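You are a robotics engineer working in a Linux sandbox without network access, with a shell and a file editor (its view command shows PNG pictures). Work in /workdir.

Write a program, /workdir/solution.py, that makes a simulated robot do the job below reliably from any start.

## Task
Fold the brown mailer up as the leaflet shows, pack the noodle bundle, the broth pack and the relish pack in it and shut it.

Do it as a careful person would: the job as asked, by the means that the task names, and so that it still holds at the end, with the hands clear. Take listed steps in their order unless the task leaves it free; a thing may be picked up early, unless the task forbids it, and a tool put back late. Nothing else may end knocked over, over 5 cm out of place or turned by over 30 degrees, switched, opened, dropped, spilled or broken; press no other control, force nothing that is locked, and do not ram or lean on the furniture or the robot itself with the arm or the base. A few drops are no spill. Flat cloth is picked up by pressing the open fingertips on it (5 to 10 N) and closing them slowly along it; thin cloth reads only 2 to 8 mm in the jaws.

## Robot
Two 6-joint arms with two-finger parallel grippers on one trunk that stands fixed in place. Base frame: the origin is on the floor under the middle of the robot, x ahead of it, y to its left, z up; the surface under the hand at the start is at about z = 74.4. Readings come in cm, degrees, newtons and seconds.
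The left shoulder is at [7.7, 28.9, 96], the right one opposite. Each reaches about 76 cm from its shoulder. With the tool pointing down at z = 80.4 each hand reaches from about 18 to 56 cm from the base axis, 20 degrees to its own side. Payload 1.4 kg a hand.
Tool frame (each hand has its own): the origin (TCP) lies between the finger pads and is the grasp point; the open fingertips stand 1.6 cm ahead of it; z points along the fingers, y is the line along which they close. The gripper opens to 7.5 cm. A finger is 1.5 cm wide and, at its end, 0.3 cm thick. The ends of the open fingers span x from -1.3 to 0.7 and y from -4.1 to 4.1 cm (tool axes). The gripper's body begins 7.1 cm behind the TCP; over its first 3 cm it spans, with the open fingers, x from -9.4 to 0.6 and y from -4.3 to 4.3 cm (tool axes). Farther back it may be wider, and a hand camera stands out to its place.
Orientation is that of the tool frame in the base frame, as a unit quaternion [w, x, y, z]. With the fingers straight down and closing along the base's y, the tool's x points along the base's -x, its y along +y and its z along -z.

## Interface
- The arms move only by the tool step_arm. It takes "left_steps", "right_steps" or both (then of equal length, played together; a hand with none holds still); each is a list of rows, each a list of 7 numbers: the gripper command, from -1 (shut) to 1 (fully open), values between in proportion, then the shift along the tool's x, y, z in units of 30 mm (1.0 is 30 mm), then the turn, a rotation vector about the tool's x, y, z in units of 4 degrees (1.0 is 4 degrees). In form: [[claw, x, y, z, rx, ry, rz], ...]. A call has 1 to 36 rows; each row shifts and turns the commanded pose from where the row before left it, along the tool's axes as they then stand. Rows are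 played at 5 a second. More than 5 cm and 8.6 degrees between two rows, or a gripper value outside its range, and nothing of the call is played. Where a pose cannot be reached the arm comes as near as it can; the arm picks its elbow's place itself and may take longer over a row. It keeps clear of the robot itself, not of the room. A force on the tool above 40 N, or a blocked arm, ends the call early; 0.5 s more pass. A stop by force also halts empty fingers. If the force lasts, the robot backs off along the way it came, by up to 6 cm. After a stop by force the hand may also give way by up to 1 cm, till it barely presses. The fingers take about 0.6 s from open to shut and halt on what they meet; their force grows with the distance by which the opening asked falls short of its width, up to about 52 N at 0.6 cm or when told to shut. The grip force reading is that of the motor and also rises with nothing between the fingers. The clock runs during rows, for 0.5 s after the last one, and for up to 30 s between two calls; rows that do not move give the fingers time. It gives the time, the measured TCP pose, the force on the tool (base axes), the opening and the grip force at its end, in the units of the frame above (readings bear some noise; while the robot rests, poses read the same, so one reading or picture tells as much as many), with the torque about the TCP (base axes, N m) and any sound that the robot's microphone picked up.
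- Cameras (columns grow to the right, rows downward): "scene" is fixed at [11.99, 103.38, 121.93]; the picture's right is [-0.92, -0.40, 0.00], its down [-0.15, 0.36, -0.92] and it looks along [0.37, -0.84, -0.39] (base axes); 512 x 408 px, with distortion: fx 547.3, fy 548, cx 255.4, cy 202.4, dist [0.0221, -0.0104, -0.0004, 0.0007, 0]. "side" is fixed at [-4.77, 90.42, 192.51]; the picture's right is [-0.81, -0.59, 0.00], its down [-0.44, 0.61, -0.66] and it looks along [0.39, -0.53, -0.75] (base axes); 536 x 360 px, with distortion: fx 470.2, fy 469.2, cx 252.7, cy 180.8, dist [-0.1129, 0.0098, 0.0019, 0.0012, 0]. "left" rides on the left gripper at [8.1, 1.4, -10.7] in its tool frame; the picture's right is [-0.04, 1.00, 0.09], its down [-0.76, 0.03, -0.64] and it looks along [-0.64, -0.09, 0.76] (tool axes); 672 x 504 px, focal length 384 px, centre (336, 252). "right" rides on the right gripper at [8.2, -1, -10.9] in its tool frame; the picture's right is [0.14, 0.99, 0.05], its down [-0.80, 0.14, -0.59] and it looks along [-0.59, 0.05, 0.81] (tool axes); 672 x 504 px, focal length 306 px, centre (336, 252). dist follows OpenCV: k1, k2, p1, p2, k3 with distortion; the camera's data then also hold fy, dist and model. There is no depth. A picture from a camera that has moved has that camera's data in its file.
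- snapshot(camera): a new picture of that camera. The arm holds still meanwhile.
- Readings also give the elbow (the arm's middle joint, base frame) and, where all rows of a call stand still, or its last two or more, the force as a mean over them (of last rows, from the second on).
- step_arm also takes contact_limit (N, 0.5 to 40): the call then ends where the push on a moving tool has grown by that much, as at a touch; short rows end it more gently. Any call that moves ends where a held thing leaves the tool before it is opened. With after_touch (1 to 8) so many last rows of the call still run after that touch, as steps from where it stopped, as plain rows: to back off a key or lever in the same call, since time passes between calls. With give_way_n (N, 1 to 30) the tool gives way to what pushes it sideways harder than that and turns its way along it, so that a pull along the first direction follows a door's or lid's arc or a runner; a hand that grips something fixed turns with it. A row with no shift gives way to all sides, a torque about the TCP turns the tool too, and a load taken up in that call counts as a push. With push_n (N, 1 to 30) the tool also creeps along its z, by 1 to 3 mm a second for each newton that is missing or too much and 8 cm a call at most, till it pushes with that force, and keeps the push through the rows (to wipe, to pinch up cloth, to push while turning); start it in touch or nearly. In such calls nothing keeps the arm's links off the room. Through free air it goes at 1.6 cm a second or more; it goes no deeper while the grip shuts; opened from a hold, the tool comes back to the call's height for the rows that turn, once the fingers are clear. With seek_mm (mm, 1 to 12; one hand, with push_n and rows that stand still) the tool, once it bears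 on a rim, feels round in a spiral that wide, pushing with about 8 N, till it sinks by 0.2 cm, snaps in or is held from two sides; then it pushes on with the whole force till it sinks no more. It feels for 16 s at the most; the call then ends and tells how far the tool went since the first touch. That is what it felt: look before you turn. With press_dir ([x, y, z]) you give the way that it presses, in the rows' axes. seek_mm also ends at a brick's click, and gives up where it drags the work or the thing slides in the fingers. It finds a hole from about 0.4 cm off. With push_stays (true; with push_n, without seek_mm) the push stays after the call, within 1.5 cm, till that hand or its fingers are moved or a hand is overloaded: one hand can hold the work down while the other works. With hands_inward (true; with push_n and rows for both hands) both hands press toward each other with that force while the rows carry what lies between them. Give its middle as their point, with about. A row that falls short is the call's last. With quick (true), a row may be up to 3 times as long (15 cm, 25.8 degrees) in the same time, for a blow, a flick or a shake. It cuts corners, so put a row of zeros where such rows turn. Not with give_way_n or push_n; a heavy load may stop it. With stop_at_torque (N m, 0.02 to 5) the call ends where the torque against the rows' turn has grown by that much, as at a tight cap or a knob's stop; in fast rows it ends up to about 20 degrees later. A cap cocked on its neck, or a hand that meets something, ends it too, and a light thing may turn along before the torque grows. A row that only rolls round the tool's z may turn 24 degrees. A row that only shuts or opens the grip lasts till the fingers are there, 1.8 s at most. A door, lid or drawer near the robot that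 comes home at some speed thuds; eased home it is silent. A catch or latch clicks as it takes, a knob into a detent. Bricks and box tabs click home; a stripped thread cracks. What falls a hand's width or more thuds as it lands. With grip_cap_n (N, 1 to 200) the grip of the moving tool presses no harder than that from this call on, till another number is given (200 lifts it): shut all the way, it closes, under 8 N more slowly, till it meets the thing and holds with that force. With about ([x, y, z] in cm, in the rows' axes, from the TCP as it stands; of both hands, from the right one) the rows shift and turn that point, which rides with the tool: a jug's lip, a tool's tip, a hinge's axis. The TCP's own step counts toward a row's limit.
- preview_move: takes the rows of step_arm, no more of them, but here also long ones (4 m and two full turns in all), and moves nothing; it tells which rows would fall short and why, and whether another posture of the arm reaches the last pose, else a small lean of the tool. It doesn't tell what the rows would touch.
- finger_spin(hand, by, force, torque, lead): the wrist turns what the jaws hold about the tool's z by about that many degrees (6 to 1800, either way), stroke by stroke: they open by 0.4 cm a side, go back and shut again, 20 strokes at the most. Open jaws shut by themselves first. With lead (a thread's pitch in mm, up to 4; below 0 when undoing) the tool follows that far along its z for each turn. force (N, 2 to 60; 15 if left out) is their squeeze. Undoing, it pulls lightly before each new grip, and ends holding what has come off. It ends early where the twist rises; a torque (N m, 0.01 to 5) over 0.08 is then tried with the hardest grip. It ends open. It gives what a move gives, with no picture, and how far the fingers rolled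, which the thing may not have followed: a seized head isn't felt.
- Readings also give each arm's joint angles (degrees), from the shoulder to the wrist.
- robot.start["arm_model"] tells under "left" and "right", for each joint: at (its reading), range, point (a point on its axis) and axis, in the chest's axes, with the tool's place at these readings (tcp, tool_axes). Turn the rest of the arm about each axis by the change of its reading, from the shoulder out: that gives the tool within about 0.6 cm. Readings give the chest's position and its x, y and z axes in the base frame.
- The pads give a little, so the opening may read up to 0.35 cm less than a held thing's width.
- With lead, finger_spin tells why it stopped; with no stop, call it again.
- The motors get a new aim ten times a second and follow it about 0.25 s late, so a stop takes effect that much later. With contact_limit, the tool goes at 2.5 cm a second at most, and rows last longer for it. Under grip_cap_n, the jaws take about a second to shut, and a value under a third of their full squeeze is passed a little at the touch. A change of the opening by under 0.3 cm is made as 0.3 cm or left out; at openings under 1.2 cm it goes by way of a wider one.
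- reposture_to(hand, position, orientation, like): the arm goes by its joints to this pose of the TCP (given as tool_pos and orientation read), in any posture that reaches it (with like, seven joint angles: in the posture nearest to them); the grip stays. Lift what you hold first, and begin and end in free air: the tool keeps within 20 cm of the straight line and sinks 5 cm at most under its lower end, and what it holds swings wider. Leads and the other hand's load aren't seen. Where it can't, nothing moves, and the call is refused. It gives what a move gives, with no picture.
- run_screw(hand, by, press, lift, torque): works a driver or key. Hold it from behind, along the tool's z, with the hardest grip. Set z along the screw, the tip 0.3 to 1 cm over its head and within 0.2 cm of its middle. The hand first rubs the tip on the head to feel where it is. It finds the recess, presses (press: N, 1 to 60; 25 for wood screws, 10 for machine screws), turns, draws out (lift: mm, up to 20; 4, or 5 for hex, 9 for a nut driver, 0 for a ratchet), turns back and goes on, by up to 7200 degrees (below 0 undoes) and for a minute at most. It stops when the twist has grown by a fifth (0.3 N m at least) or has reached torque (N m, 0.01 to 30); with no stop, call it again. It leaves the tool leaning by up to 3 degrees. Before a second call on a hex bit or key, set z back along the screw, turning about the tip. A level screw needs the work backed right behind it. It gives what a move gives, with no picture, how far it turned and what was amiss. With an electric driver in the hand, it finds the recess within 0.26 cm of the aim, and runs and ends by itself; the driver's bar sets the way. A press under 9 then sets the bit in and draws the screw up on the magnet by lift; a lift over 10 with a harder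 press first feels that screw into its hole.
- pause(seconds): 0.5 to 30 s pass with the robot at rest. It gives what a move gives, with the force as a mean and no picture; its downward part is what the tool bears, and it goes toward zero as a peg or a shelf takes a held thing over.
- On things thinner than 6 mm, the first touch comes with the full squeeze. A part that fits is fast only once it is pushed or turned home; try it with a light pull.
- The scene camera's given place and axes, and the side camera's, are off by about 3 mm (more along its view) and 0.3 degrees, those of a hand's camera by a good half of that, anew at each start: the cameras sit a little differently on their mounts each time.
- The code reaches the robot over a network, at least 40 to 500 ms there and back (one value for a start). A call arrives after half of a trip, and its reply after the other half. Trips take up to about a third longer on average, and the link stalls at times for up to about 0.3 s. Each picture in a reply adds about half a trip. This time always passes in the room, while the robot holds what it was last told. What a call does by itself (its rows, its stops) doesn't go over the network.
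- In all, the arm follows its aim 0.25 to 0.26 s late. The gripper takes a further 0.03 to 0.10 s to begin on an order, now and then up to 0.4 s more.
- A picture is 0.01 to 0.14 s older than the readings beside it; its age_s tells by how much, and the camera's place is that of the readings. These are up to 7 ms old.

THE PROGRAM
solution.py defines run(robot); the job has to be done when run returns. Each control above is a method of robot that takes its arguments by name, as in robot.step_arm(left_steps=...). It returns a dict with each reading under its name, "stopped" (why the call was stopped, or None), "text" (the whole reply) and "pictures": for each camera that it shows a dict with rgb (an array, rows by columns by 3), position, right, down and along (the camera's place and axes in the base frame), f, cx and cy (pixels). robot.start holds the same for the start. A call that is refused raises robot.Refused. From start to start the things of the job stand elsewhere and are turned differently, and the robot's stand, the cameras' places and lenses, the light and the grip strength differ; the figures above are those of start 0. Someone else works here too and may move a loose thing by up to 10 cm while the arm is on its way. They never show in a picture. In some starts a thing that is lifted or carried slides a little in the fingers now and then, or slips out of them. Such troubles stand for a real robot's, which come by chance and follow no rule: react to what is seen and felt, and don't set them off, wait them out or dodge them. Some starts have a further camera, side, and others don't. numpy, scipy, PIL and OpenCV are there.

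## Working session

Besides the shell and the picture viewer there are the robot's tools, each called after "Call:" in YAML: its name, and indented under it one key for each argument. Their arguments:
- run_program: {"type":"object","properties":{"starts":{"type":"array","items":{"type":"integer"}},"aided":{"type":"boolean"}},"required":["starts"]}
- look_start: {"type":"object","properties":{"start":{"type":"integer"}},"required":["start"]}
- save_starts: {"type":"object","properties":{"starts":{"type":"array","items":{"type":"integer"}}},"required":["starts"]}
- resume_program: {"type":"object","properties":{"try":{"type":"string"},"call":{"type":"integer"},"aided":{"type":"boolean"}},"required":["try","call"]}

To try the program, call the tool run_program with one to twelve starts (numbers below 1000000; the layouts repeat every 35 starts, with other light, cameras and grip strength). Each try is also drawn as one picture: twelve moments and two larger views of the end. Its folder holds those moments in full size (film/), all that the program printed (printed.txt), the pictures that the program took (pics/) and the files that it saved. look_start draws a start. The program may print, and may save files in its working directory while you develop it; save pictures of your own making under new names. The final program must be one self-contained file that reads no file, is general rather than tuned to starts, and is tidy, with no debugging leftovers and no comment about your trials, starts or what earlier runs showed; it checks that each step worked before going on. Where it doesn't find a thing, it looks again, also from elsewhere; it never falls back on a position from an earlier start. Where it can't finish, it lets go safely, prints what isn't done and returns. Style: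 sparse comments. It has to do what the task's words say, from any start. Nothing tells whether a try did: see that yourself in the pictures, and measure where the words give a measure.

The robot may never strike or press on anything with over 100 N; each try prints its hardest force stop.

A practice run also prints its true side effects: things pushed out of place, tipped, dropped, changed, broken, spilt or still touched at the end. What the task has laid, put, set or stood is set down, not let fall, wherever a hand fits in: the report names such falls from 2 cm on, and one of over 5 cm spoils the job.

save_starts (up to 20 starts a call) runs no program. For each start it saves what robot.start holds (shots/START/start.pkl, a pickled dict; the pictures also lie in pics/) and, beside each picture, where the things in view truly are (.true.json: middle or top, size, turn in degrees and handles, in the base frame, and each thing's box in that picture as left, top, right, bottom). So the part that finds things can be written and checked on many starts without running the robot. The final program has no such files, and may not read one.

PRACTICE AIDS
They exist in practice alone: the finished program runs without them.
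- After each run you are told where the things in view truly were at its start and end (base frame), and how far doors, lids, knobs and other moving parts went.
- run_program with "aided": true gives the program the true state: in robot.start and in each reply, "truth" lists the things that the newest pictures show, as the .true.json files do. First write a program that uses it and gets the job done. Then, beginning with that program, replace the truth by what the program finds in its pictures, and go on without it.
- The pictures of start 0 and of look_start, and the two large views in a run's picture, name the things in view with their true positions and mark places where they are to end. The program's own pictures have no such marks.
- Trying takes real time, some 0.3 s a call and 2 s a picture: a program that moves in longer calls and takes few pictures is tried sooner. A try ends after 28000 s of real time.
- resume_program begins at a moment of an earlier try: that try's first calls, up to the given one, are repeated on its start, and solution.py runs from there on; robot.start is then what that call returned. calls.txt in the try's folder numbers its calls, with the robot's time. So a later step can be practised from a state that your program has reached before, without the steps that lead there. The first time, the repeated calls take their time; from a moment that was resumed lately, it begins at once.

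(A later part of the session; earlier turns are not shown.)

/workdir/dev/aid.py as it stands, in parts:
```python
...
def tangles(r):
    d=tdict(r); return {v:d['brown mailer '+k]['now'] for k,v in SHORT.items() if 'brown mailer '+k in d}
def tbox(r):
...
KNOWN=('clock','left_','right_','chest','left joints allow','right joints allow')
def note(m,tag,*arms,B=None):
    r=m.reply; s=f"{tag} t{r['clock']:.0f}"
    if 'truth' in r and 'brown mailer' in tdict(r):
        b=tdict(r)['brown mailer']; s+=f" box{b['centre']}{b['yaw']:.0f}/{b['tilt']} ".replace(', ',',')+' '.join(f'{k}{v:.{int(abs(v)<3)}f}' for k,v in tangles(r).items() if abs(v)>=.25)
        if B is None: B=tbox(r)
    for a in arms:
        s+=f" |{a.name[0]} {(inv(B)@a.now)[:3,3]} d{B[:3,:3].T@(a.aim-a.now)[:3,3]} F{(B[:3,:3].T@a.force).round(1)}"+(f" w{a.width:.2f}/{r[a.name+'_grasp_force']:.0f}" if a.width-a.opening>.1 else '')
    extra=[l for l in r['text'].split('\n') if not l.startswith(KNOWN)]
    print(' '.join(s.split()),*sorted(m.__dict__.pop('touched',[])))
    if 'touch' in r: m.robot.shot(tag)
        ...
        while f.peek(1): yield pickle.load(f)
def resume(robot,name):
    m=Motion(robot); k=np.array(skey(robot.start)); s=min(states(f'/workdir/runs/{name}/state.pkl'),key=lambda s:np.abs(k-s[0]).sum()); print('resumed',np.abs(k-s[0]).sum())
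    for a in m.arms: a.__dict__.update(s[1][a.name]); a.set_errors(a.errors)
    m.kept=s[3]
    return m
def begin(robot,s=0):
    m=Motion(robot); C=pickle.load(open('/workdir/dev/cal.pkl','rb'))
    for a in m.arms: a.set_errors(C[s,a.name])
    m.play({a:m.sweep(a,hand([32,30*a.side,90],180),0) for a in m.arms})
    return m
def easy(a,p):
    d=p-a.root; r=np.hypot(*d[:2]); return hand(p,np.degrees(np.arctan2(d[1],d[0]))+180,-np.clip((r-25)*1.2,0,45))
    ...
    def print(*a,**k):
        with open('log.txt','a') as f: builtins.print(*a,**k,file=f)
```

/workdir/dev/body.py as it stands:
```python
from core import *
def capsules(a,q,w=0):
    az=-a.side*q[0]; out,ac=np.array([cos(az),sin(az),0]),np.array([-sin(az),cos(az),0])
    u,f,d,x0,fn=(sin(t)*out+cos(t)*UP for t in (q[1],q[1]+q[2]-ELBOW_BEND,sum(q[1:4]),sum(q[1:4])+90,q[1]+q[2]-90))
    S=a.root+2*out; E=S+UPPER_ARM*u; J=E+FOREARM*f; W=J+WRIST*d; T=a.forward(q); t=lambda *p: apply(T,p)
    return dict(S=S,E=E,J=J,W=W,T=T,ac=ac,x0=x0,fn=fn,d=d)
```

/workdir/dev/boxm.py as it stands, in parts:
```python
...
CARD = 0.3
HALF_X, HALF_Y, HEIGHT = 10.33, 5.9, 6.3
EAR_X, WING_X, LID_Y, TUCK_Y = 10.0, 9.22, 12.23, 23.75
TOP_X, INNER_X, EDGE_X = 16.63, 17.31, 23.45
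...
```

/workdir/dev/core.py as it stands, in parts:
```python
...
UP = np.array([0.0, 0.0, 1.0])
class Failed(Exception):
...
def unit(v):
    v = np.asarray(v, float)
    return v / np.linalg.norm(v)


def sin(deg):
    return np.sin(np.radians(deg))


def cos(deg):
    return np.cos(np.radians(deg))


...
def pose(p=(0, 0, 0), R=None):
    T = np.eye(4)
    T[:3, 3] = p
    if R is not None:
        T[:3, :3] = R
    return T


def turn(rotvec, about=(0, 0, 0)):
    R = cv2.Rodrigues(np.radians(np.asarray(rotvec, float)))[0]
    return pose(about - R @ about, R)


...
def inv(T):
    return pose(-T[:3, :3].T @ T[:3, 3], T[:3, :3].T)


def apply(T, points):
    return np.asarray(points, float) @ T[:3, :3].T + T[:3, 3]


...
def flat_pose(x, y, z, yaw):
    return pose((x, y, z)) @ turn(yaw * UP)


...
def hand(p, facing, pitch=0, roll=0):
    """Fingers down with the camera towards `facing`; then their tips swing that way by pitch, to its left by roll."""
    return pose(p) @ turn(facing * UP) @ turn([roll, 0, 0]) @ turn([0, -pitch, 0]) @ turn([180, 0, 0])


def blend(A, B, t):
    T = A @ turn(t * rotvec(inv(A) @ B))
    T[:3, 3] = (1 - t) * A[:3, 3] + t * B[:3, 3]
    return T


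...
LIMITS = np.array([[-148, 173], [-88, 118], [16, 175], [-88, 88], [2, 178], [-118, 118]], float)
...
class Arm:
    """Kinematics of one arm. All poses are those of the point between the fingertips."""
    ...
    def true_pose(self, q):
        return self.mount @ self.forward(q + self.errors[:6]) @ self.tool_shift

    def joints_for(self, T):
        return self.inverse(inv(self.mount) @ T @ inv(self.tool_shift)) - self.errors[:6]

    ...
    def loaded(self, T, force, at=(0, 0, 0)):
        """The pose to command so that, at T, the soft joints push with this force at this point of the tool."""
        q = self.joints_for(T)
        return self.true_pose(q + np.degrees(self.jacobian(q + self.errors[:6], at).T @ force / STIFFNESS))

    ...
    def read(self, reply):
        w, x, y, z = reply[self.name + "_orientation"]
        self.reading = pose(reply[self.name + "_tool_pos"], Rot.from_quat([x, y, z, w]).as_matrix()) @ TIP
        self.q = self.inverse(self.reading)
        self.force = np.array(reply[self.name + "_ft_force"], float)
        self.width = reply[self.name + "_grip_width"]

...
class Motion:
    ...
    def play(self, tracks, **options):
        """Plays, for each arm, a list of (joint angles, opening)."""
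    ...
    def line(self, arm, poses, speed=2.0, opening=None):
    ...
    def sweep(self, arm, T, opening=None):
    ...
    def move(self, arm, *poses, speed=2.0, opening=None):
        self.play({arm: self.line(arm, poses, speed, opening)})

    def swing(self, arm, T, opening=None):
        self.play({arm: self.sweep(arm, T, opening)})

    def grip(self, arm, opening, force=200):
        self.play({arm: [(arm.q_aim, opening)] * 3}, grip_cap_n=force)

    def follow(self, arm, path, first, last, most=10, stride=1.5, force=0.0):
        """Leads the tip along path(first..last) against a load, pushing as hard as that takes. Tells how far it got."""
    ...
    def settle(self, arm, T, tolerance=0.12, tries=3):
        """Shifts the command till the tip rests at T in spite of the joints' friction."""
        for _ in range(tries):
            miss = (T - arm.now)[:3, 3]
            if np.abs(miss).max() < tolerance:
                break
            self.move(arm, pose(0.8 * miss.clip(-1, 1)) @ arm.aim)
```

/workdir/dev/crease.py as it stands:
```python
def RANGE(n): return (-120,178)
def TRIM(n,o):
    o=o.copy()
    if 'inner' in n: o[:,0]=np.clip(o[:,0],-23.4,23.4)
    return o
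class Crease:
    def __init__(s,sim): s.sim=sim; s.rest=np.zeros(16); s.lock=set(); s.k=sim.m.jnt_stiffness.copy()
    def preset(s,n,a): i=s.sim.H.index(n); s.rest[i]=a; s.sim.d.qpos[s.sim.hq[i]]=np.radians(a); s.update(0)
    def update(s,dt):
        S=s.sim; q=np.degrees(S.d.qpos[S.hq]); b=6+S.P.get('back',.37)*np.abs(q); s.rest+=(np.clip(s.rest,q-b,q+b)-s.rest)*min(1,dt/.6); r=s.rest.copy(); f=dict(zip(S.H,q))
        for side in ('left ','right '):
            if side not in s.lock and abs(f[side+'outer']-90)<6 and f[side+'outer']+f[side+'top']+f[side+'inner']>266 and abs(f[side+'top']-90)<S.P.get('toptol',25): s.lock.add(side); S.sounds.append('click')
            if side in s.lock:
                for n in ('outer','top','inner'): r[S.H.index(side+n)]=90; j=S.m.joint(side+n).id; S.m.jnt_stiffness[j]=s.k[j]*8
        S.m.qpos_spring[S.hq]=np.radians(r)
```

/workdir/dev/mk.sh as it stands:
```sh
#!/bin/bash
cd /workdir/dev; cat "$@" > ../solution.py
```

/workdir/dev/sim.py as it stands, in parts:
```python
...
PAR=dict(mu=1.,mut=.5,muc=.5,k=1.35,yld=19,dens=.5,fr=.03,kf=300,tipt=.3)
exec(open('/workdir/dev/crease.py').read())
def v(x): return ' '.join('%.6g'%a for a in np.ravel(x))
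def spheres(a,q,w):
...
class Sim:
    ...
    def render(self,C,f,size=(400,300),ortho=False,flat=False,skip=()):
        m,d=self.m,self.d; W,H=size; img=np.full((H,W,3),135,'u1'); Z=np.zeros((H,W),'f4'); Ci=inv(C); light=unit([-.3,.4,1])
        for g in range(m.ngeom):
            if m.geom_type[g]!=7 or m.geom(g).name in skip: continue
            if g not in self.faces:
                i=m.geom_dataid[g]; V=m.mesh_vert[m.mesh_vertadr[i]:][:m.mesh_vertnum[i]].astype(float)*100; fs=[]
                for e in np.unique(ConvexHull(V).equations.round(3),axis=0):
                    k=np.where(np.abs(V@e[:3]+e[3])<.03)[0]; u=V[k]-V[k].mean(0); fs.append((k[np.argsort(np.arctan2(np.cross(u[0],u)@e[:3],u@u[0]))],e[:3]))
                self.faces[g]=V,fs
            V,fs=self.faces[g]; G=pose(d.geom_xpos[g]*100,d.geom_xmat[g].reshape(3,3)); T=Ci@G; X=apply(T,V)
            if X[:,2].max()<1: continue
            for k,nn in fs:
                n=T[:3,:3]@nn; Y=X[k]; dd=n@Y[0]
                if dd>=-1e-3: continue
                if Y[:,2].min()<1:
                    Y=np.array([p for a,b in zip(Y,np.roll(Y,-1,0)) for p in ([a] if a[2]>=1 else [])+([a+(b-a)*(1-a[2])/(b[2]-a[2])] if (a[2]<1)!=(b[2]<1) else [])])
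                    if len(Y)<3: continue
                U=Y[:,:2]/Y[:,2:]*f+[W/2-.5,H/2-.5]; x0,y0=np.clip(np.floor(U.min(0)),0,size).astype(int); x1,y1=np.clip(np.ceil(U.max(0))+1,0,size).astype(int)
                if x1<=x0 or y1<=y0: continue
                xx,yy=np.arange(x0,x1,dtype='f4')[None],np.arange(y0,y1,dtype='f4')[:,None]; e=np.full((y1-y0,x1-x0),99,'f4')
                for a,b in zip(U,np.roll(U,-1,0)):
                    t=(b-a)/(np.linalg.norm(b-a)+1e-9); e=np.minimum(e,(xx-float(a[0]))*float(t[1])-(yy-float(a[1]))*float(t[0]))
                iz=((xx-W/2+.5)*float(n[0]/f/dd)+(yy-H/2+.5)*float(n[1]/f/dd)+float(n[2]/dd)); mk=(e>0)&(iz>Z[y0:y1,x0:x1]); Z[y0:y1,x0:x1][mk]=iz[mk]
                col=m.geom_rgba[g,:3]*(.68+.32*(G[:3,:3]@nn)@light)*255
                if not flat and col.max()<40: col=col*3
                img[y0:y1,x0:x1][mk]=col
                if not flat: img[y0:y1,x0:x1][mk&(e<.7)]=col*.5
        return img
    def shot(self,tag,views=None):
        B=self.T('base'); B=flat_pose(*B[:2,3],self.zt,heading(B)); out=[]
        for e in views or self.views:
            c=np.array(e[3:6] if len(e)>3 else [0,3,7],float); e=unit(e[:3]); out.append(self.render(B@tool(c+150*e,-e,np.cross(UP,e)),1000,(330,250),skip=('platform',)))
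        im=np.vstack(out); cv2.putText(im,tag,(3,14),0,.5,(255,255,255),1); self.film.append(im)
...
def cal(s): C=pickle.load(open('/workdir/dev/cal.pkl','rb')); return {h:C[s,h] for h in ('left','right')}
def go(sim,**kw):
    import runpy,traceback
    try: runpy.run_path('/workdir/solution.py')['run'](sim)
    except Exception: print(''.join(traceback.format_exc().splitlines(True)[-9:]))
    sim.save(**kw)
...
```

```bash
cd /workdir/dev; cat > reach.py <<'EOF'
from core import *
from sim import spheres
np.set_printoptions(precision=0,suppress=True,linewidth=200)
L=Arm('left',1)
def ok(T,cx=39,cy=0):
    T=flat_pose(cx,cy,74.4,-90)@T; q=L.joints_for(T); n,p,r=spheres(L,q,3)
    D=np.linalg.norm(np.maximum(0,np.c_[p[:,0]-14,np.abs(p[:,1])-45,np.abs(p[:,2]-86.8)-2.5]),axis=1)-r-1.4
    mg=np.minimum(q-LIMITS[:,0],LIMITS[:,1]-q)
    return f'{mg.min():4.0f}/J{mg.argmin()+1}'+('P' if D.min()<0 else ' ')
if __name__=='__main__':
  for cx in (36,39):
    print('cx',cx)
    for pitch in (0,-15,-30):
        print('wing pinch',pitch,[ok(hand([-8,19,0],270,pitch,r)@pose([0,3.75,0]),cx) for r in (0,-35)],'fork',[ok(hand([x,19,0],270,pitch,60),cx) for x in (-17,-10)],
          'carry',[ok(pose([0,5.9+6.3*cos(a),6.3*sin(a)])@turn([l,0,0])@hand([-10.5,6.5,0],270,pitch,60),cx) for a,l in ((90,30),(145,30),(145,55))])
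        print('  side pinch',[ok(hand([-16,0,0],270,pitch,r)@pose([0,3.75,0]),cx) for r in (0,-50)],'roll',[ok(hand([x,-1,z],270,pitch,r),cx) for x,z,r in ((-25,0,60),(-12,6,80),(-9,6,45),(-10,3,0))])
        print('  tuck',[ok(hand([-5,5.9+11.5*sin(l),6.4+11.5*cos(l)],180,pitch-15,-r),cx) for l,r in ((50,-20),(30,-10),(30,0),(0,0),(60,75),(70,90))])
EOF
python3 reach.py
```

```text
cx 36
wing pinch 0 [' -16/J3 ', ' -50/J3 '] fork ['  -6/J3 ', '  18/J3 '] carry ['  31/J5 ', '  31/J5 ', '  30/J3 ']
  side pinch ['  55/J4 ', '   7/J4 '] roll ['  33/J5 ', '   8/J5 ', '  45/J5 ', '  45/J4 ']
  tuck [' -36/J3 ', ' -17/J4 ', '  10/J4 ', '  19/J4 ', '  26/J4 ', '  -4/J4 ']
wing pinch -15 ['  40/J3 ', ' -21/J3 '] fork ['  30/J5 ', '  34/J5 '] carry ['  36/J5 ', '  27/J4 ', ' -14/J4 ']
  side pinch ['  46/J3 ', '  26/J4 '] roll ['  27/J5 ', '  15/J5 ', '  36/J3 ', '  58/J3 ']
  tuck [' -22/J4 ', '   5/J4 ', '  26/J4 ', '  32/J4 ', '  18/J4 ', '  -9/J4 ']
wing pinch -30 ['  67/J2 ', '  33/J3 '] fork ['  37/J5 ', '  44/J5 '] carry ['   5/J4 ', ' -11/J4 ', ' -49/J4 ']
  side pinch ['  30/J3 ', '  33/J5 '] roll ['  25/J5 ', ' -18/J4 ', '  21/J3 ', '  44/J3 ']
  tuck ['  -9/J4 ', '  23/J4 ', '  40/J4 ', '  45/J4 ', '  13/J4 ', ' -10/J4 ']
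cx 39
wing pinch 0 [' -29/J3 ', ' -63/J3 '] fork [' -19/J3 ', ' -12/J3 '] carry ['  31/J5 ', '  31/J5 ', '  34/J5 ']
  side pinch ['  51/J4 ', '   3/J4 '] roll ['  32/J5 ', '   8/J5 ', '  44/J5 ', '  42/J4 ']
  tuck [' -50/J3 ', ' -22/J3 ', '  -6/J4 ', '  13/J4 ', '  29/J4 ', '   1/J4 ']
wing pinch -15 ['  15/J3 ', ' -33/J3 '] fork ['  30/J5 ', '  33/J5 '] carry ['  35/J5 ', '  33/J4 ', '  -7/J4 ']
  side pinch ['  54/J3 ', '  24/J4 '] roll ['  27/J5 ', '  15/J5 ', '  44/J3 ', '  62/J4 ']
  tuck [' -36/J3 ', ' -10/J4 ', '  19/J4 ', '  28/J4 ', '  22/J4 ', '  -4/J4 ']
wing pinch -30 ['  58/J3 ', '   5/J3 '] fork ['  37/J5 ', '  44/J5 '] carry ['  11/J4 ', '  -4/J4 ', ' -41/J4 ']
  side pinch ['  37/J3 ', '  32/J5 '] roll ['  26/J5 ', ' -10/J4 ', '  28/J3 ', '  49/J3 ']
  tuck [' -21/J3 ', '  13/J4 ', '  34/J4 ', '  41/J4 ', '  18/J4 ', '  -5/J4 ']
```

```bash
cd /workdir/dev; cat > fold.py <<'EOF'


# ---------------------------------------------------------------- folding
# Poses are written for the left hand in the mailer's frame; the right hand takes their mirror images.

FLEX = 45.0  # N per cm by which the links bend, unseen by the motors


def overfold(rest):
    """How far a crease has to be bent to spring back to this angle."""
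    return 11 + rest / 0.63


def around(hinge, angle, r, off):
    """(outward, up) of a point r along a panel folded by angle, and off its outer face."""
    return hinge + r * cos(angle) + off * sin(angle), CARD / 2 + r * sin(angle) - off * cos(angle)


class Folder(Motion):
    def spot(self, arm, p, facing, pitch=0, roll=0, finger=0, force=None, frame=np.eye(4)):
        """The pose that puts the tip (or the finger that far from it) at p, pushing with force."""
        T = frame @ hand(p, facing, pitch, roll) @ pose([0, -finger, 0])
        T = self.B @ np.diag([arm.side, 1, 1, 1]) @ T @ np.diag([1, arm.side, 1, 1])
        if force is None:
            return T
        force = self.B[:3, :3] @ np.multiply(force, [arm.side, 1, 1])
        return arm.loaded(pose(force / FLEX) @ T, force, (0, finger * arm.side, 0))

    def where(self, arm, finger=0):
        return apply(inv(self.B) @ arm.now, (0, finger * arm.side, 0)) * [arm.side, 1, 1]

    def other(self, arm):
        return self.right if arm is self.left else self.left

    def park(self, *arms):
        self.play({arm: self.sweep(arm, hand([32, 30 * arm.side, 90], 180)) for arm in arms})

    def rise(self, arm, by=10):
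        self.move(arm, arm.now, pose(by * UP) @ arm.now)

    def hold(self, arm, x, y, *stance, force=20):
        self.swing(arm, self.spot(arm, [x, y, 10], *stance), 0)
        self.move(arm, self.spot(arm, [x, y, 0.8], *stance))
        self.move(arm, self.spot(arm, [x, y, 0.5], *stance, force=-force * UP), speed=1)

    def pinch_up(self, arm, edge, facing, pitch, inner, lift):
        """Catches a flat flap's edge with one finger while the other bears down behind its crease, and rocks it up."""
        inward = inner * np.array([sin(facing), -cos(facing), 0])
        level, tilt = 0.5 * abs(sin(pitch)), 2.3
        for attempt in range(5):
            p = np.r_[edge, level] - 0.25 * inward

            def above(z):
                return self.spot(arm, p + z * UP, facing, pitch, inner * -tilt, -3.75 * inner)

            self.swing(arm, above(3), 7.5)
            self.move(arm, above(0.6))
            self.settle(arm, above(0.6), 0.08, 4)
            self.move(arm, above(-0.2))
            self.move(arm, self.spot(arm, p + 6.15 * (inward + sin(tilt) * UP), facing, pitch, inner * -tilt, 2.4 * inner,
                                     3 * inward - 28 * UP), speed=0.8)
            self.grip(arm, 0, 13)
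            note(self, 'squeeze', arm)
            if arm.width > 5.8:
                break
            tilt += 1
            self.rise(arm, 2)
            self.grip(arm, 7.5)
            self.look()
        else:
            raise Failed("no flap's edge could be caught")
        pivot = np.r_[self.where(arm, inner * arm.width / 2)[:2], CARD + level]
        for angle in (2, 8, 15, *np.arange(lift, 20, -15)[::-1]):
            self.move(arm, self.spot(arm, pivot, facing, pitch, inner * angle, inner * arm.width / 2, 4 * inward - 26 * UP), speed=0.8)
        note(self, 'rocked', arm)
        self.move(arm, self.spot(arm, pivot, facing, pitch, inner * lift, inner * arm.width / 2, -8 * UP), speed=1)
        self.grip(arm, 7.5)
        self.rise(arm, 4)

    def front_wall(self):
        arm, holder = self.arms

        def stance(y, z, lean):
            return self.spot(arm, [-5, -y, z], 180, -25, -lean)

        def arc(a):
            return stance(*around(HALF_Y, a, 4.6, 0.45), np.clip(a - 80, 10, 30))

        self.pinch_up(arm, (-4, -12.2), 180, 0, 1, 35)
        self.swing(arm, stance(14, 7, 10), 0)
        self.look('lifted')
        self.hold(holder, -1.5, 3.8, 170, -40)
        self.move(arm, stance(13.5, 0.5, 10), stance(12, 0.4, 10), arc(15))
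        self.follow(arm, arc, 15, 145)
        note(self, 'over', arm, holder)
        self.move(arm, stance(3, 7.5, 20), stance(8, 9, 10))
        self.rise(holder)
        self.look('front')

    def back_wall(self):
        arm, holder = self.arms

        def fork(x, z, opening=4):
            return self.spot(arm, [x, 18, z], 270, -15, 58, opening / 2)

        def arc(a):
            y, z = around(HALF_Y, a, HEIGHT, 0)
            lid = pose([0, y, z]) @ turn([min(a, 30), 0, 0])
            return self.spot(arm, [-10.3, 18 - LID_Y, 0.65], 270, -15, 58, frame=lid)

        self.park(holder)
        self.swing(arm, self.spot(arm, [-12, 18, 9], 270, -30), 7.5)
        self.pinch_up(arm, (-14.6, 18.6), 270, -30, -1, 35)
        self.swing(arm, fork(-17, 4), 4)
        self.look('lifted')
        self.hold(holder, -3, -2, 180, -40)
        self.move(arm, fork(-16, 0.5))
        self.settle(arm, fork(-16, 0.5))
        note(self, 'before', arm, holder)
        self.move(arm, fork(-14, 0.5), fork(-10.3, 0.8), speed=1)
        note(self, 'under', arm, holder)
        self.play({arm: [(arm.joints_for(fork(-10.3, 0.8, w)), w) for w in (3, 2, 1, 0, 0, 0)]})
        note(self, 'gripped', arm, holder)
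        self.follow(arm, arc, 2, 80)
        note(self, 'up', arm, holder)
        self.follow(arm, arc, 80, 145, force=4, most=15)
        note(self, 'over', arm, holder)
        self.move(arm, *map(arc, np.linspace(145, 88, 8)), speed=1)
        self.grip(arm, 3)
        self.move(arm, arm.now @ pose([0, 0, -7]))
        self.rise(holder)
        self.look('back')
EOF
cat > t1.py <<'EOF'
def _look(self,tag='look'):
    self.B=tbox(self.reply); note(self,tag)
Folder.look=_look
def run(robot):
    m=begin(robot,7,Folder); m.look()
    for s in os.environ['ST'].split(): eval('m.'+s+('' if ')' in s else '()'),dict(m=m,L=m.left,R=m.right))
EOF
sed -i 's/^def begin(robot,s=0):/def begin(robot,s=0,cls=Motion):/; s/    m=Motion(robot); C=pickle/    m=cls(robot); C=pickle/; s/^def resume(robot,name):/def resume(robot,name,cls=Motion):/; s/    m=Motion(robot); k=np/    m=cls(robot); k=np/' aid.py
cat > d.sh <<'EOF'
#!/bin/bash
# d.sh "stages" "extra Sim args"
./mk.sh core.py boxm.py fold.py aid.py t1.py
ST="$1" python3 -c "
from sim import *
W=dict(front=87,back=87,lid=-60); E={**W,**{s+e+' ear':86 for s in ('left ','right ') for e in ('front','back')}}; S={**E,**{s+e:90 for s in ('left ','right ') for e in ('outer','top','inner','front ear','back ear')},'front':89,'back':89}
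Sim.views=${VW:-[(-.5,-1,.7)]}
go(Sim(**{**dict(box=(39,4,74.4,-90),errors=cal(7)),**dict($2)}),sel=slice(${SL:-None}),cols=${CO:-5})" | cut -c1-${WD:-200} | sed -E 's/,7[345]\.[0-9]\]/]/'
EOF
chmod +x d.sh; time ./d.sh "front_wall back_wall"
```

```text
look t1 box[39.0,4.0]-90/0
squeeze t10 box[38.9,4.0]-90/0 |l [-4.65 -9.17 -0.75] d[-0.38 -2.13 -3.89] F[-0.8 -4.8 25.3] w7.16/0 L:base L:front L:table
rocked t16 box[39.0,4.0]-90/0 F36 |l [-4.26 -8.56 1.22] d[ 2. 6.89 -7.8 ] F[ 0.2 -5.4 24.2] w5.89/0 L:base L:front
lifted t22 box[38.7,4.0]-90/0 F7 L:base L:front
over t42 box[39.0,4.0]-91/0 F137 LFe-7 RFe-7 |l [-4.91 -2.54 3.54] d[-1.1 0.34 -0.7 ] F[-0.6 -5.4 6. ] |r [ 2.6 2.73 -1.12] d[ 5.64 -4.98 -6.72] F[ 0.5 -0.4 19.6] !PLATFORM_left_W_-0.0 L:front R:
front t47 box[39.0,4.0]-91/0 F80 L:front R:base
squeeze t64 box[39.0,4.1]-91/0 F80 |l [-11.43 16.65 -2.29] d[ -3.49 -13.36 -8.71] F[-3.3 -0.3 24.2] w7.02/0 L:left wing L:lid L:table
rocked t68 box[38.7,3.4]-91/0 F80 B-0.4 LBe0.5 lid0.3 tuck0.7 Lw33 |l [-11.47 17.13 -0.14] d[ 1.95 -8.69 -9.51] F[-5.1 1.9 20.1] w4.93/0 L:left wing L:lid L:table
lifted t77 box[38.3,2.8]-90/0 F80 Lw5 L:left wing L:table
before t87 box[38.3,2.8]-90/0 F80 Lw6 |l [-14.95 18.02 2.2 ] d[ 0.25 -0.21 -0.33] F[0. 0. 0.] |r [ 4.19 -3.05 -0.78] d[ 5.93 -5.36 -5.54] F[ 0.1 -0.7 18.8] R:base
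under t88 box[38.3,2.8]-90/0 F80 B0.7 Lw23 |l [-10. 18.22 2.1 ] d[ 0.76 -0.22 0.4 ] F[-1.1 -0. -0.3] |r [ 4.19 -3.03 -0.79] d[ 5.93 -5.37 -5.53] F[ 0.2 -0.7 19. ] L:left wing R:base
gripped t90 box[38.3,2.8]-90/0 F80 B0.3 lid-0.5 Lw32 |l [-10.62 18.26 1. ] d[ 0.27 -0.29 -0.2 ] F[-1. 0.4 0.2] w0.28/0 |r [ 4.2 -3. -0.79] d[ 5.94 -5.38 -5.53] F[ 0.2 -0.7 18.9] L:left wing R:bas
up t100 box[38.2,2.8]-90/0 F80 B71 lid-38 tuck-0.3 Lw32 |l [-10.44 11.99 9.94] d[ 1.58 -3.5 -0.73] F[-3. 4.2 0.5] w0.27/0 |r [ 4.17 -2.96 -0.79] d[ 5.89 -5.43 -5.52] F[ 0.9 -1.1 20.1] L:left wing
over t107 box[37.9,2.8]-89/0 F80 B134 LBe-4 RBe-4 lid-105 tuck-0.3 Lw30 |l [-10.44 5.5 7.58] d[ 0.44 -3.98 -4.11] F[-6.4 0.6 12.1] w0.26/0 |r [ 4.11 -2.81 -0.78] d[ 5.78 -5.47 -5.52] F[ 1.2 -1.6 
back t115 box[37.9,2.8]-89/0 F80 B73 LBe-0.4 RBe-0.3 lid-61 tuck-0.3 Lw15 L:left wing R:base
real	0m19.040s
user	0m18.833s
sys	0m0.153s
```

View /tmp/a.png

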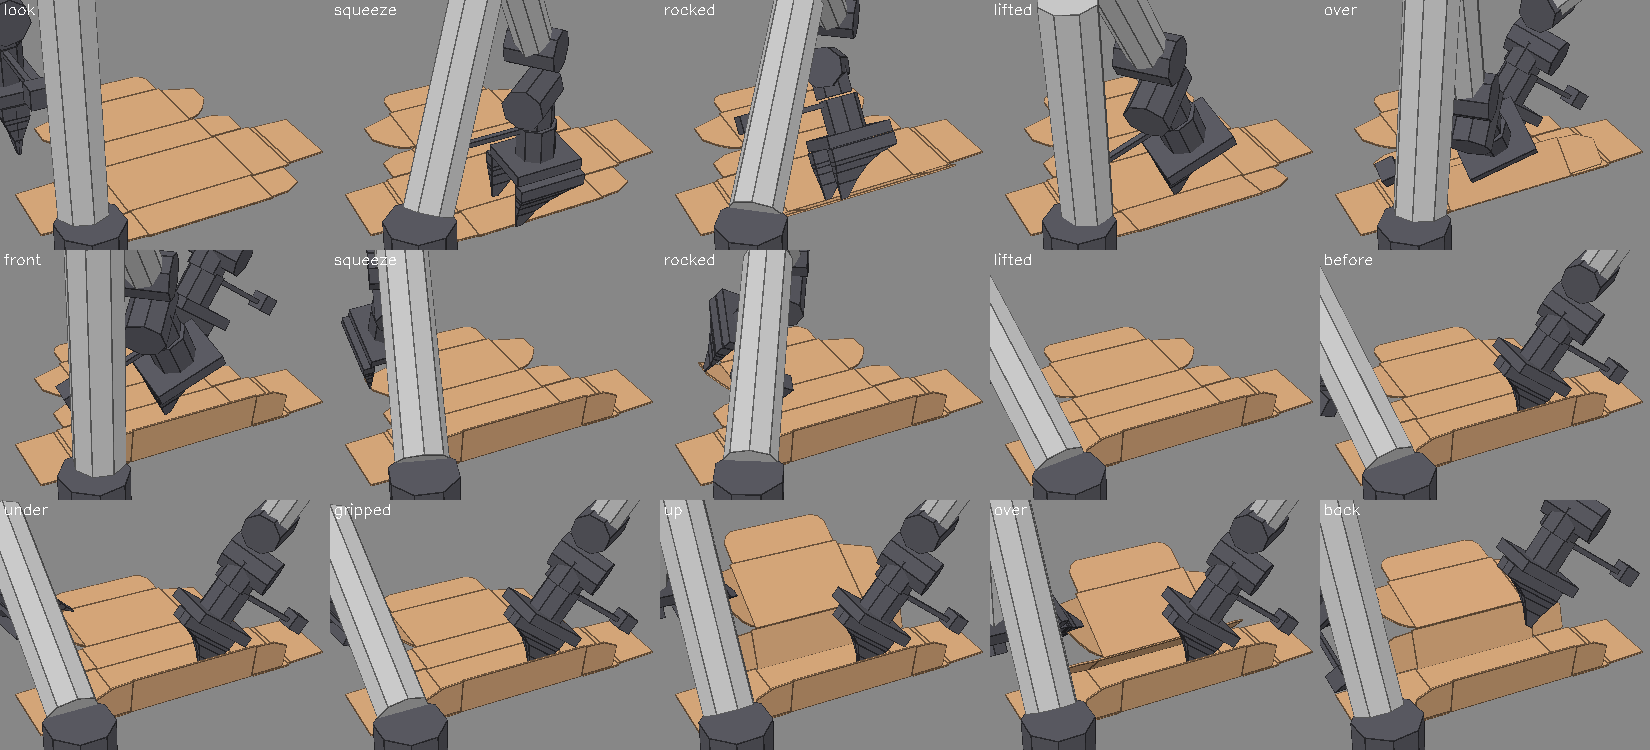

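```bash
cd /workdir/dev; python3 - <<'EOF'
s=open('sim.py').read()
s=s.replace("if m.geom_type[g]!=7 or m.geom(g).name in skip: continue","if m.geom_type[g]!=7 or m.geom(g).name in skip or m.body(m.geom_bodyid[g]).name in skip: continue")
s=s.replace("1000,(330,250),skip=('platform',)","900,(260,200),skip=('platform','left0','left1','left2','right0','right1','right2')")
open('sim.py','w').write(s)
s=open('crease.py').read().replace('dt/.6','dt/.2'); open('crease.py','w').write(s)
s=open('aid.py').read()
s=s.replace("""s+=f" |{a.name[0]} {(inv(B)@a.now)[:3,3]} d{B[:3,:3].T@(a.aim-a.now)[:3,3]} F{(B[:3,:3].T@a.force).round(1)}\"""","""s+=f" |{a.name[0]} {(inv(B)@a.now)[:3,3].round(1)} F{(B[:3,:3].T@a.force).round().astype(int)}\"""")
s=s.replace("""' '.join(f'{k}{v:.{int(abs(v)<3)}f}' for k,v in tangles(r).items() if abs(v)>=.25)""","""' '.join(f'{k}{v:.0f}' for k,v in tangles(r).items() if abs(v-SAID.get(k,0))>=.8 and not SAID.update({k:v}))""")
s=s.replace("def note(m,","SAID={}\ndef note(m,")
open('aid.py','w').write(s)
EOF
cat >> fold.py <<'EOF'

    def ear(self, arm, end, over=155):
        """end is -1 for the front ear, 1 for the back one."""
        def arc(a, z=1.5):
            x, y = around(EAR_X, a, 4.2, 0.55)
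            return self.spot(arm, [-x, end * (HALF_Y + CARD / 2 - y), z], 180, -40, end * np.interp(a, [30, 140], [10, -20]))

        self.swing(arm, self.spot(arm, [-18, end * 7.3, 11], 180, -40), 0)
        self.move(arm, self.spot(arm, [-18, end * 7.3, 2], 180, -40), arc(-8))
        self.follow(arm, arc, -8, 80, most=5)
        note(self, 'half', arm)
        self.follow(arm, arc, 80, over, most=6, force=1.5)
        note(self, 'over', arm)
        self.move(arm, *map(arc, np.linspace(over, 75, 6)), arc(70, 11))
        self.look('ear')

    def ears(self, arm):
        holder = self.other(arm)
        self.hold(holder, -5, 0, 180, -30)
        self.ear(arm, -1)
        self.ear(arm, 1)
        self.rise(holder)

    def side_wall(self, arm):
        holder = self.other(arm)

        def straddle(outer, roll):
            def heading_(a):
                return np.array([-cos(a), 0, sin(a)])

            top = np.array([-HALF_X, -0.5, CARD / 2]) + HEIGHT * heading_(outer)
            low = top - 3.3 * heading_(outer) + CARD / 2 * heading_(outer - 90)
            high = top + 0.68 * heading_(outer + roll / 2) + 3.3 * heading_(outer + roll) + CARD / 2 * heading_(outer + roll - 90)
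            span = high - low
            opening = min(7.5, np.linalg.norm(span) * np.interp(outer, [45, 85], [0, 1]))
            lean = min(58, np.degrees(np.arctan2(span[2], span[0])))
            force = 2 * heading_(outer + roll + 90) + np.interp(roll, [60, 180], [0, 7]) * heading_(180)
            high[2] = max(high[2], 1.2)
            return arm.joints_for(self.spot(arm, high, 270, -15, lean, -opening / 2, force)), opening

        def rod(x, z):
            return self.spot(arm, [x, -0.5, z], 270, -15, 58)

        self.park(holder)
        self.swing(arm, self.spot(arm, [-20, 0, 10], 270, -15), 7.5)
        self.pinch_up(arm, (-EDGE_X, 0), 270, -15, -1, 50)
        self.swing(arm, self.spot(arm, [-20, 0, 10], 270, -15), 0)
        self.swing(arm, rod(-26, 4))
        self.look('lifted')
        self.hold(holder, -3.5, 0, 180, -30)
        self.move(arm, rod(-24.8, 0.5))
        self.settle(arm, rod(-24.8, 0.5))
        self.move(arm, rod(-23, 0.5), rod(-21.5, 1.2), speed=1)
        note(self, 'under', arm)
        self.move(arm, arm.true_pose(straddle(5, 40)[0]), speed=1)
        for part in ((5, 40), (45, 35)), ((45, 35), (90, 55)), ((90, 55), (90, 100)), ((90, 100), (90, 140)), ((90, 140), (90, 180)):
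            self.play({arm: [straddle(*p) for p in np.linspace(*part, 9)[1:]]}, grip_cap_n=20)
            note(self, 'roll', arm)
        self.grip(arm, 0, 20)
        note(self, 'shut', arm)
        self.move(arm, arm.now)
        self.grip(arm, 3)
        self.rise(arm)
        self.rise(holder)
        self.look('side')
EOF
time ./d.sh "ears(L) ears(R) side_wall(L)" "folds=W"
```

```text
look t1 box[39.0,4.0]-90/0 F87 B84 lid-62
half t21 box[39.4,3.8]-91/2 F103 LFe37 RFe-2 Lo-8 Lt6 Ro2 |l [-12.7 -4. 1.3] F[-10 -5 4] L:left front ear R:base
over t25 box[39.8,3.0]-92/1 F95 B84 LFe44 RFe-1 Lo-2 Lt2 Ro1 |l [-12.1 -6.1 1.8] F[-13 -5 6] L:left front ear R:base
ear t28 box[39.9,2.8]-93/0 F88 LFe50 Lo0 Lt0 lid-63 L:left front ear R:base
half t37 box[39.9,2.8]-93/0 B92 LFe49 LBe83 |l [-11.1 2.4 1.7] F[-1 1 0] L:left back ear R:base
over t41 box[39.9,2.8]-93/0 B83 LBe153 |l [-7.6 4.5 1.9] F[-3 -1 2] L:left back ear R:base
ear t43 box[39.9,2.8]-93/0 F87 LFe48 LBe91 L(5):left front ear L:left back ear R:base
half t59 box[39.9,2.9]-93/0 F92 RFe81 LBe90 |r [11.4 -2. 1.6] F[ 1 -1 0] !rail_rail_-1.4 !rail_rail_-2.1 L:base R:base R:right front ear
over t63 box[39.9,3.1]-94/0 F87 LFe49 RFe146 |r [ 7.6 -4.2 1.5] F[3 1 1] L:base R:right front ear
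ear t66 box[39.8,3.2]-94/0 RFe87 L:base R:right front ear
half t73 box[39.9,3.2]-94/0 B87 RBe82 |r [11.3 1.8 1.4] F[ 1 1 -1] L:base R:right back ear
over t78 box[39.9,3.2]-94/0 B76 RFe86 RBe144 |r [6.9 3.8 1.5] F[ 2 -2 -2] L:base R:right back ear
ear t81 box[39.9,3.2]-94/0 B83 RFe85 RBe86 lid-64 L:base R(5):right front ear R:right back ear R:right front ear
squeeze t98 box[39.9,3.3]-94/0 B84 RFe86 RBe85 Lt2 Li-1 |l [-20. -1.2 -0.9] F[-4 -1 26] w6.94/0 L:base L:left inner L:left outer L:table
rocked t103 box[39.9,3.0]-94/0 F92 B82 LFe81 Lt-0 Li51 lid-63 Lw-1 |l [-19.6 -0.6 2.6] F[-10 2 29] w3.38/0 L(5):left front ear L(5):left wing L:left front ear L:left inner L:left outer L:left top
lifted t113 box[40.0,1.5]-92/0 F87 B84 LFe61 Li26 Lw-8 L(5):left back ear L(5):left front ear L(5):left wing L:back L:left back ear L:left inner L:left top L:left wing
under t123 box[40.0,1.5]-92/0 |l [-21.7 -0.5 1. ] F[0 0 0] R:base
roll t126 box[40.0,1.5]-92/0 F76 LFe72 Lo42 Lt13 Li35 |l [-15.7 -0.5 8.5] F[-1 0 0] L:left inner R:base
roll t128 box[39.2,0.8]-89/0 F86 B87 LFe88 LBe92 Lo81 Lt76 Li37 |l [-8.7 -0.5 9.5] F[-2 -4 11] L:left inner R:base
roll t131 box[38.0,0.6]-88/0 B86 LBe89 Lo87 Lt87 |l [-7. 0.2 7.6] F[-1 -5 13] L:left inner L:left top R:base
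  !! 132.69999999990551 None ['FORCE>40']
roll t133 box[37.5,1.1]-89/0 LFe89 Li56 |l [-6.6 1.4 5.3] F[ 2 -3 5] L:left inner L:left top R:base
roll t135 box[37.5,1.1]-89/0 Lt78 Li59 |l [-6.5 2.6 4.3] F[ 1 -1 2] L:left inner R:base
shut t136 box[37.6,1.1]-89/0 Lo86 Lt75 Li56 |l [-6.6 2.7 4.3] F[ 1 -1 2] L:left inner R:base
side t142 box[37.6,1.1]-89/0 B84 LFe84 Lo50 Lt51 Li33 L:left inner R:base
real	0m38.724s
user	0m28.136s
sys	0m0.334s
```

View /tmp/a.png

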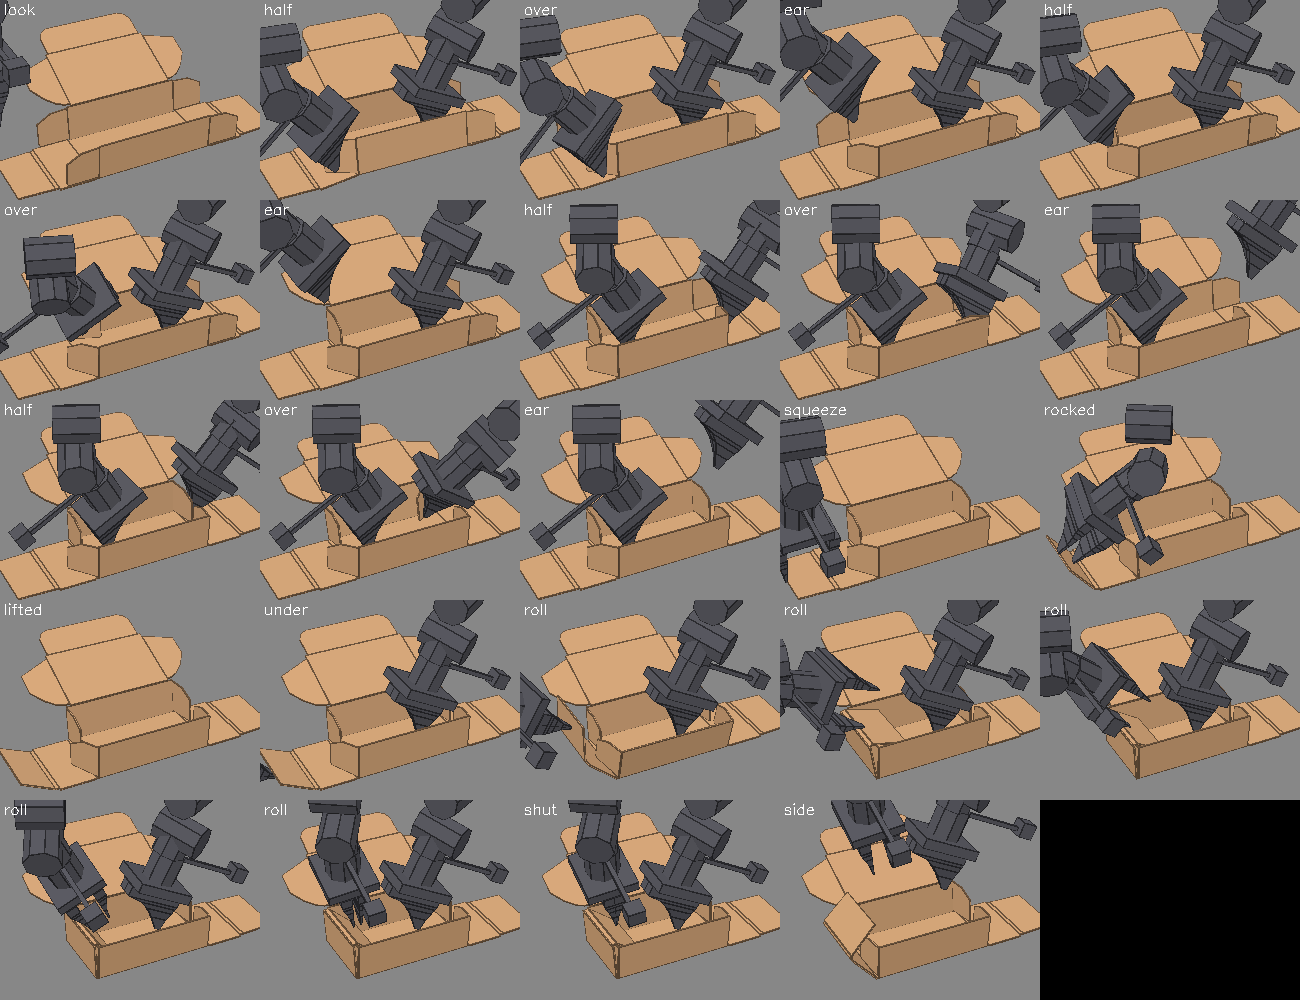

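```bash
cd /workdir/dev; python3 - <<'EOF'
s=open('fold.py').read()
s=s.replace("""        def arc(a, z=1.5):
            x, y = around(EAR_X, a, 4.2, 0.55)
            return self.spot(arm, [-x, end * (HALF_Y + CARD / 2 - y), z], 180, -40, end * np.interp(a, [30, 140], [10, -20]))""",
"""        def arc(a, up=0):
            x, y = around(EAR_X, a, 4.2, 0.55)
            p = [-x, end * (HALF_Y + CARD / 2 - y), np.interp(a, [-8, 50], [1, 2]) + up]
            return self.spot(arm, p, 180, -40, end * np.interp(a, [30, 140], [14 - 4 * end, -20]))""").replace("arc(70, 11))","arc(70, 9))")
s=s.replace("np.interp(outer, [45, 85], [0, 1])","np.interp(outer, [20, 55], [0, 1])").replace("lean = min(58, np","lean = min(np.interp(outer, [45, 80], [58, 68]), np")
s=s.replace("self.pinch_up(arm, (-EDGE_X, 0), 270, -15, -1, 50)","self.pinch_up(arm, (-EDGE_X, -0.5), 270, -15, -1, 38)").replace("self.hold(holder, -5, 0, 180, -30)","self.hold(holder, -6, 0, 180, -35)")
open('fold.py','w').write(s)
EOF
time SL=12,None ./d.sh "ears(L) ears(R) side_wall(L)" "folds=W"
```

```text
look t1 box[39.0,4.0]-90/0 F87 B84 lid-62
half t20 box[39.1,4.0]-90/0 F92 B84 LFe79 |l [-11.3 -2.2 2. ] F[-1 -1 0] L:left front ear R:base
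over t23 box[39.1,3.9]-90/0 F85 LFe154 lid-63 |l [-7.5 -4.7 2. ] F[-3 1 1] L:left front ear R:base
ear t26 box[39.1,3.9]-90/0 F86 LFe91 L:left front ear R:base
half t35 box[39.1,3.9]-90/0 B91 LBe80 |l [-11.3 2.2 2. ] F[-1 1 0] L:left back ear L:left wing R:base
over t38 box[39.1,3.9]-90/0 B83 LFe91 LBe152 |l [-7.4 4.5 2.3] F[-3 -1 2] L:left back ear R:base
ear t41 box[39.1,3.9]-90/0 LBe90 L:left back ear R:base
half t56 box[39.1,3.9]-90/0 F92 B84 LFe82 RFe79 LBe81 |r [11.4 -1.9 2. ] F[ 1 0 -1] L:base L:left back ear L:left front ear R:base R:right front ear
over t60 box[38.9,4.3]-92/0 F89 LFe84 RFe142 LBe82 |r [ 7.4 -3.6 2. ] F[2 1 2] L:base L:left back ear L:left front ear R:right front ear
ear t63 box[38.9,4.3]-92/0 F87 RFe84 L:base L:left back ear L:left front ear R:right front ear
half t70 box[38.9,4.3]-92/0 B88 LFe86 LBe84 RBe81 |r [11.3 1.9 1.9] F[ 1 0 -1] L:base L:left back ear L:left front ear R:right back ear
over t75 box[39.0,4.3]-92/0 B77 LFe87 RFe84 LBe83 RBe143 |r [7. 3.7 1.9] F[ 2 -1 -1] L:base L:left back ear L:left front ear R:right back ear
ear t77 box[39.0,4.3]-92/0 B84 RFe83 LBe85 RBe84 L:base L:left back ear L:left front ear R:right back ear R:right front ear
squeeze t94 box[38.9,4.5]-92/0 LFe90 RFe83 LBe89 RBe83 Lt2 Li-1 |l [-19.9 -1.5 -0.8] F[-4 -1 27] w7.07/0 L:base L:left back ear L:left front ear L:left inner L:left outer L:table
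rocked t99 box[39.0,4.3]-92/0 Lt-1 Li42 |l [-19.5 -0.8 1.5] F[-6 1 23] w5.61/0 L:left inner L:left outer L:left top
lifted t108 box[39.1,3.4]-90/0 Li20 L:left inner
under t118 box[39.1,3.4]-90/0 Lt1 Li22 |l [-21.8 -0.5 1. ] F[0 0 0] L:left inner R:base
roll t122 box[39.0,3.3]-89/0 Lo42 Lt16 Li33 |l [-17. -0.3 6.5] F[-1 0 0] L:left inner R:base
roll t124 box[38.7,3.0]-87/0 B85 Lo78 Lt36 Li37 lid-62 |l [-9.5 0.4 6. ] F[-3 -2 3] L:left inner L:left outer R:base
roll t126 box[38.4,2.7]-85/0 Lo79 Lt60 Li52 |l [-9. 0.1 4.6] F[-1 -1 2] L:left inner L:left outer R:base
roll t128 box[38.2,2.6]-84/0 B86 LFe89 Lo86 Lt65 Li77 |l [-9.1 0.2 3.7] F[-2 -2 3] L:left inner L:left outer R:base
  !! 129.99999999989262 None ['sound: click']
roll t130 box[38.1,2.5]-84/0 B85 LBe91 Lo90 Lt90 Li90 |l [-9.7 0.5 3.3] F[-2 -3 2] w1.24/0 L:left inner L:left outer R:base
shut t131 box[38.1,2.6]-84/0 LBe90 Lt91 |l [-9.7 0.6 3.2] F[-2 -4 3] w1.09/0 L:left inner L:left outer R:base
side t137 box[38.0,2.3]-84/0 LFe90 L:left inner L:left outer R:base
real	0m28.147s
user	0m24.638s
sys	0m0.193s
```

```bash
cd /workdir/dev; python3 - <<'EOF'
s=open('fold.py').read()
s=s.replace("self.hold(holder, -6, 0, 180, -35)","self.hold(holder, -4.5, 0, 270, -20, 18)").replace("self.hold(holder, -3.5, 0, 180, -30)","self.hold(holder, -1.5, 0, 270, -20, 25)")
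s=s.replace("    def pinch_up(",'''    def easy(self, arm, p):
        """The tip at p, leaning towards the shoulder as far as the distance calls for."""
        d = p - arm.root
        return hand(p, np.degrees(np.arctan2(d[1], d[0])) + 180, -np.clip(1.2 * (np.hypot(*d[:2]) - 28), 0, 45))

    def slide_blank(self, goal):
        """One stroke: a finger of each hand presses on the flat blank and takes it along."""
        middle = pose([0, 7, 0])
        way = [blend(self.B @ middle, goal @ middle, t) @ inv(middle) for t in np.linspace(0, 1, 21)]
        pairs = [[(-13.5, 0), (13.5, 0)], [(-12.7, -9), (11.7, 19)], [(-11.7, 19), (12.7, -9)], [(3, -9), (-3, 26.5)]]
        pairs = [np.c_[pair[::order], [CARD, CARD]] for pair in pairs for order in (1, -1)]
        pair = max(pairs, key=lambda pair: unit(-np.diff(apply(way[10], pair), axis=0)[0])[1])
        paths = {arm: np.array([apply(B, point) for B in way]) for arm, point in zip(self.arms, pair)}

        def pressing(arm, p, drag=0):
            return arm.joints_for(arm.loaded(self.easy(arm, p), drag - 6 * UP)), 0

        self.play({arm: self.sweep(arm, self.easy(arm, path[0] + 5 * UP), 0) for arm, path in paths.items()})
        self.play({arm: self.line(arm, [self.easy(arm, path[0])], 1.2) + [pressing(arm, path[0])] for arm, path in paths.items()})
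        drags = {arm: [3 * unit(v) for v in np.gradient(path, axis=0)] for arm, path in paths.items()}
        self.play({arm: [pressing(arm, *step) for step in zip(path, drags[arm])] for arm, path in paths.items()})
        note(self, 'slid', *self.arms)
        self.play({arm: self.line(arm, [pose(-0.5 * UP) @ arm.now, pose(6 * UP) @ arm.now]) for arm in self.arms})
        self.look('slid')

    def pinch_up(''')
open('fold.py','w').write(s)
EOF
cat > t1.py <<'EOF'
def _look(self,tag='look'):
    self.B=tbox(self.reply); note(self,tag)
Folder.look=_look
def run(robot):
    cfg=open('/workdir/dev/cfg.txt').read().split('\n') if 'sim' not in sys.modules else ['7',os.environ['ST']]
    m=resume(robot,cfg[0],Folder) if '_' in cfg[0] else begin(robot,int(cfg[0]),Folder); m.look()
    try:
        for s in cfg[1].split(): eval('m.'+s+('' if ')' in s else '()'),{**globals(),**dict(m=m,L=m.left,R=m.right)})
    except Failed as e: print('FAILED',e)
EOF
./d.sh "slide_blank(flat_pose(39,4,m.B[2,3],-90)) park(L,R) front_wall" "box=(38.1,10.5,74.4,-102)"; printf '7\nslide_blank(flat_pose(39.5,4,m.B[2,3],-90)) park(L,R) front_wall back_wall ears(L) ears(R) side_wall(L) side_wall(R)' > cfg.txt
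```

```text
look t1 box[38.1,10.5]-102/0
slid t10 box[39.0,5.3]-92/0 |l [-12.2 -0.5 0.2] F[-2 1 5] |r [14.8 0.4 0.1] F[-2 -1 5] L:left outer R:right outer
slid t12 box[39.0,5.3]-92/0 L:left outer R:right outer
squeeze t23 box[38.9,5.3]-92/0 |l [-4.6 -9.2 -0.7] F[-1 -5 26] w7.17/0 L:base L:front L:table
rocked t28 box[39.0,5.3]-92/0 F36 |l [-4.2 -8.6 1.3] F[ 0 -5 24] w5.89/0 L:base L:front
lifted t35 box[39.1,5.3]-92/0 F6 L:base L:front
over t56 box[39.4,5.3]-93/0 F138 LFe-7 RFe-7 |l [-4.9 -2.3 3.7] F[-1 -5 6] |r [ 2.7 2.8 -1.2] F[ 1 0 19] !PLATFORM_left_W_-0.4 L:front R:base
front t60 box[39.4,5.3]-93/0 F81 LFe0 RFe0 L:front R:base
```

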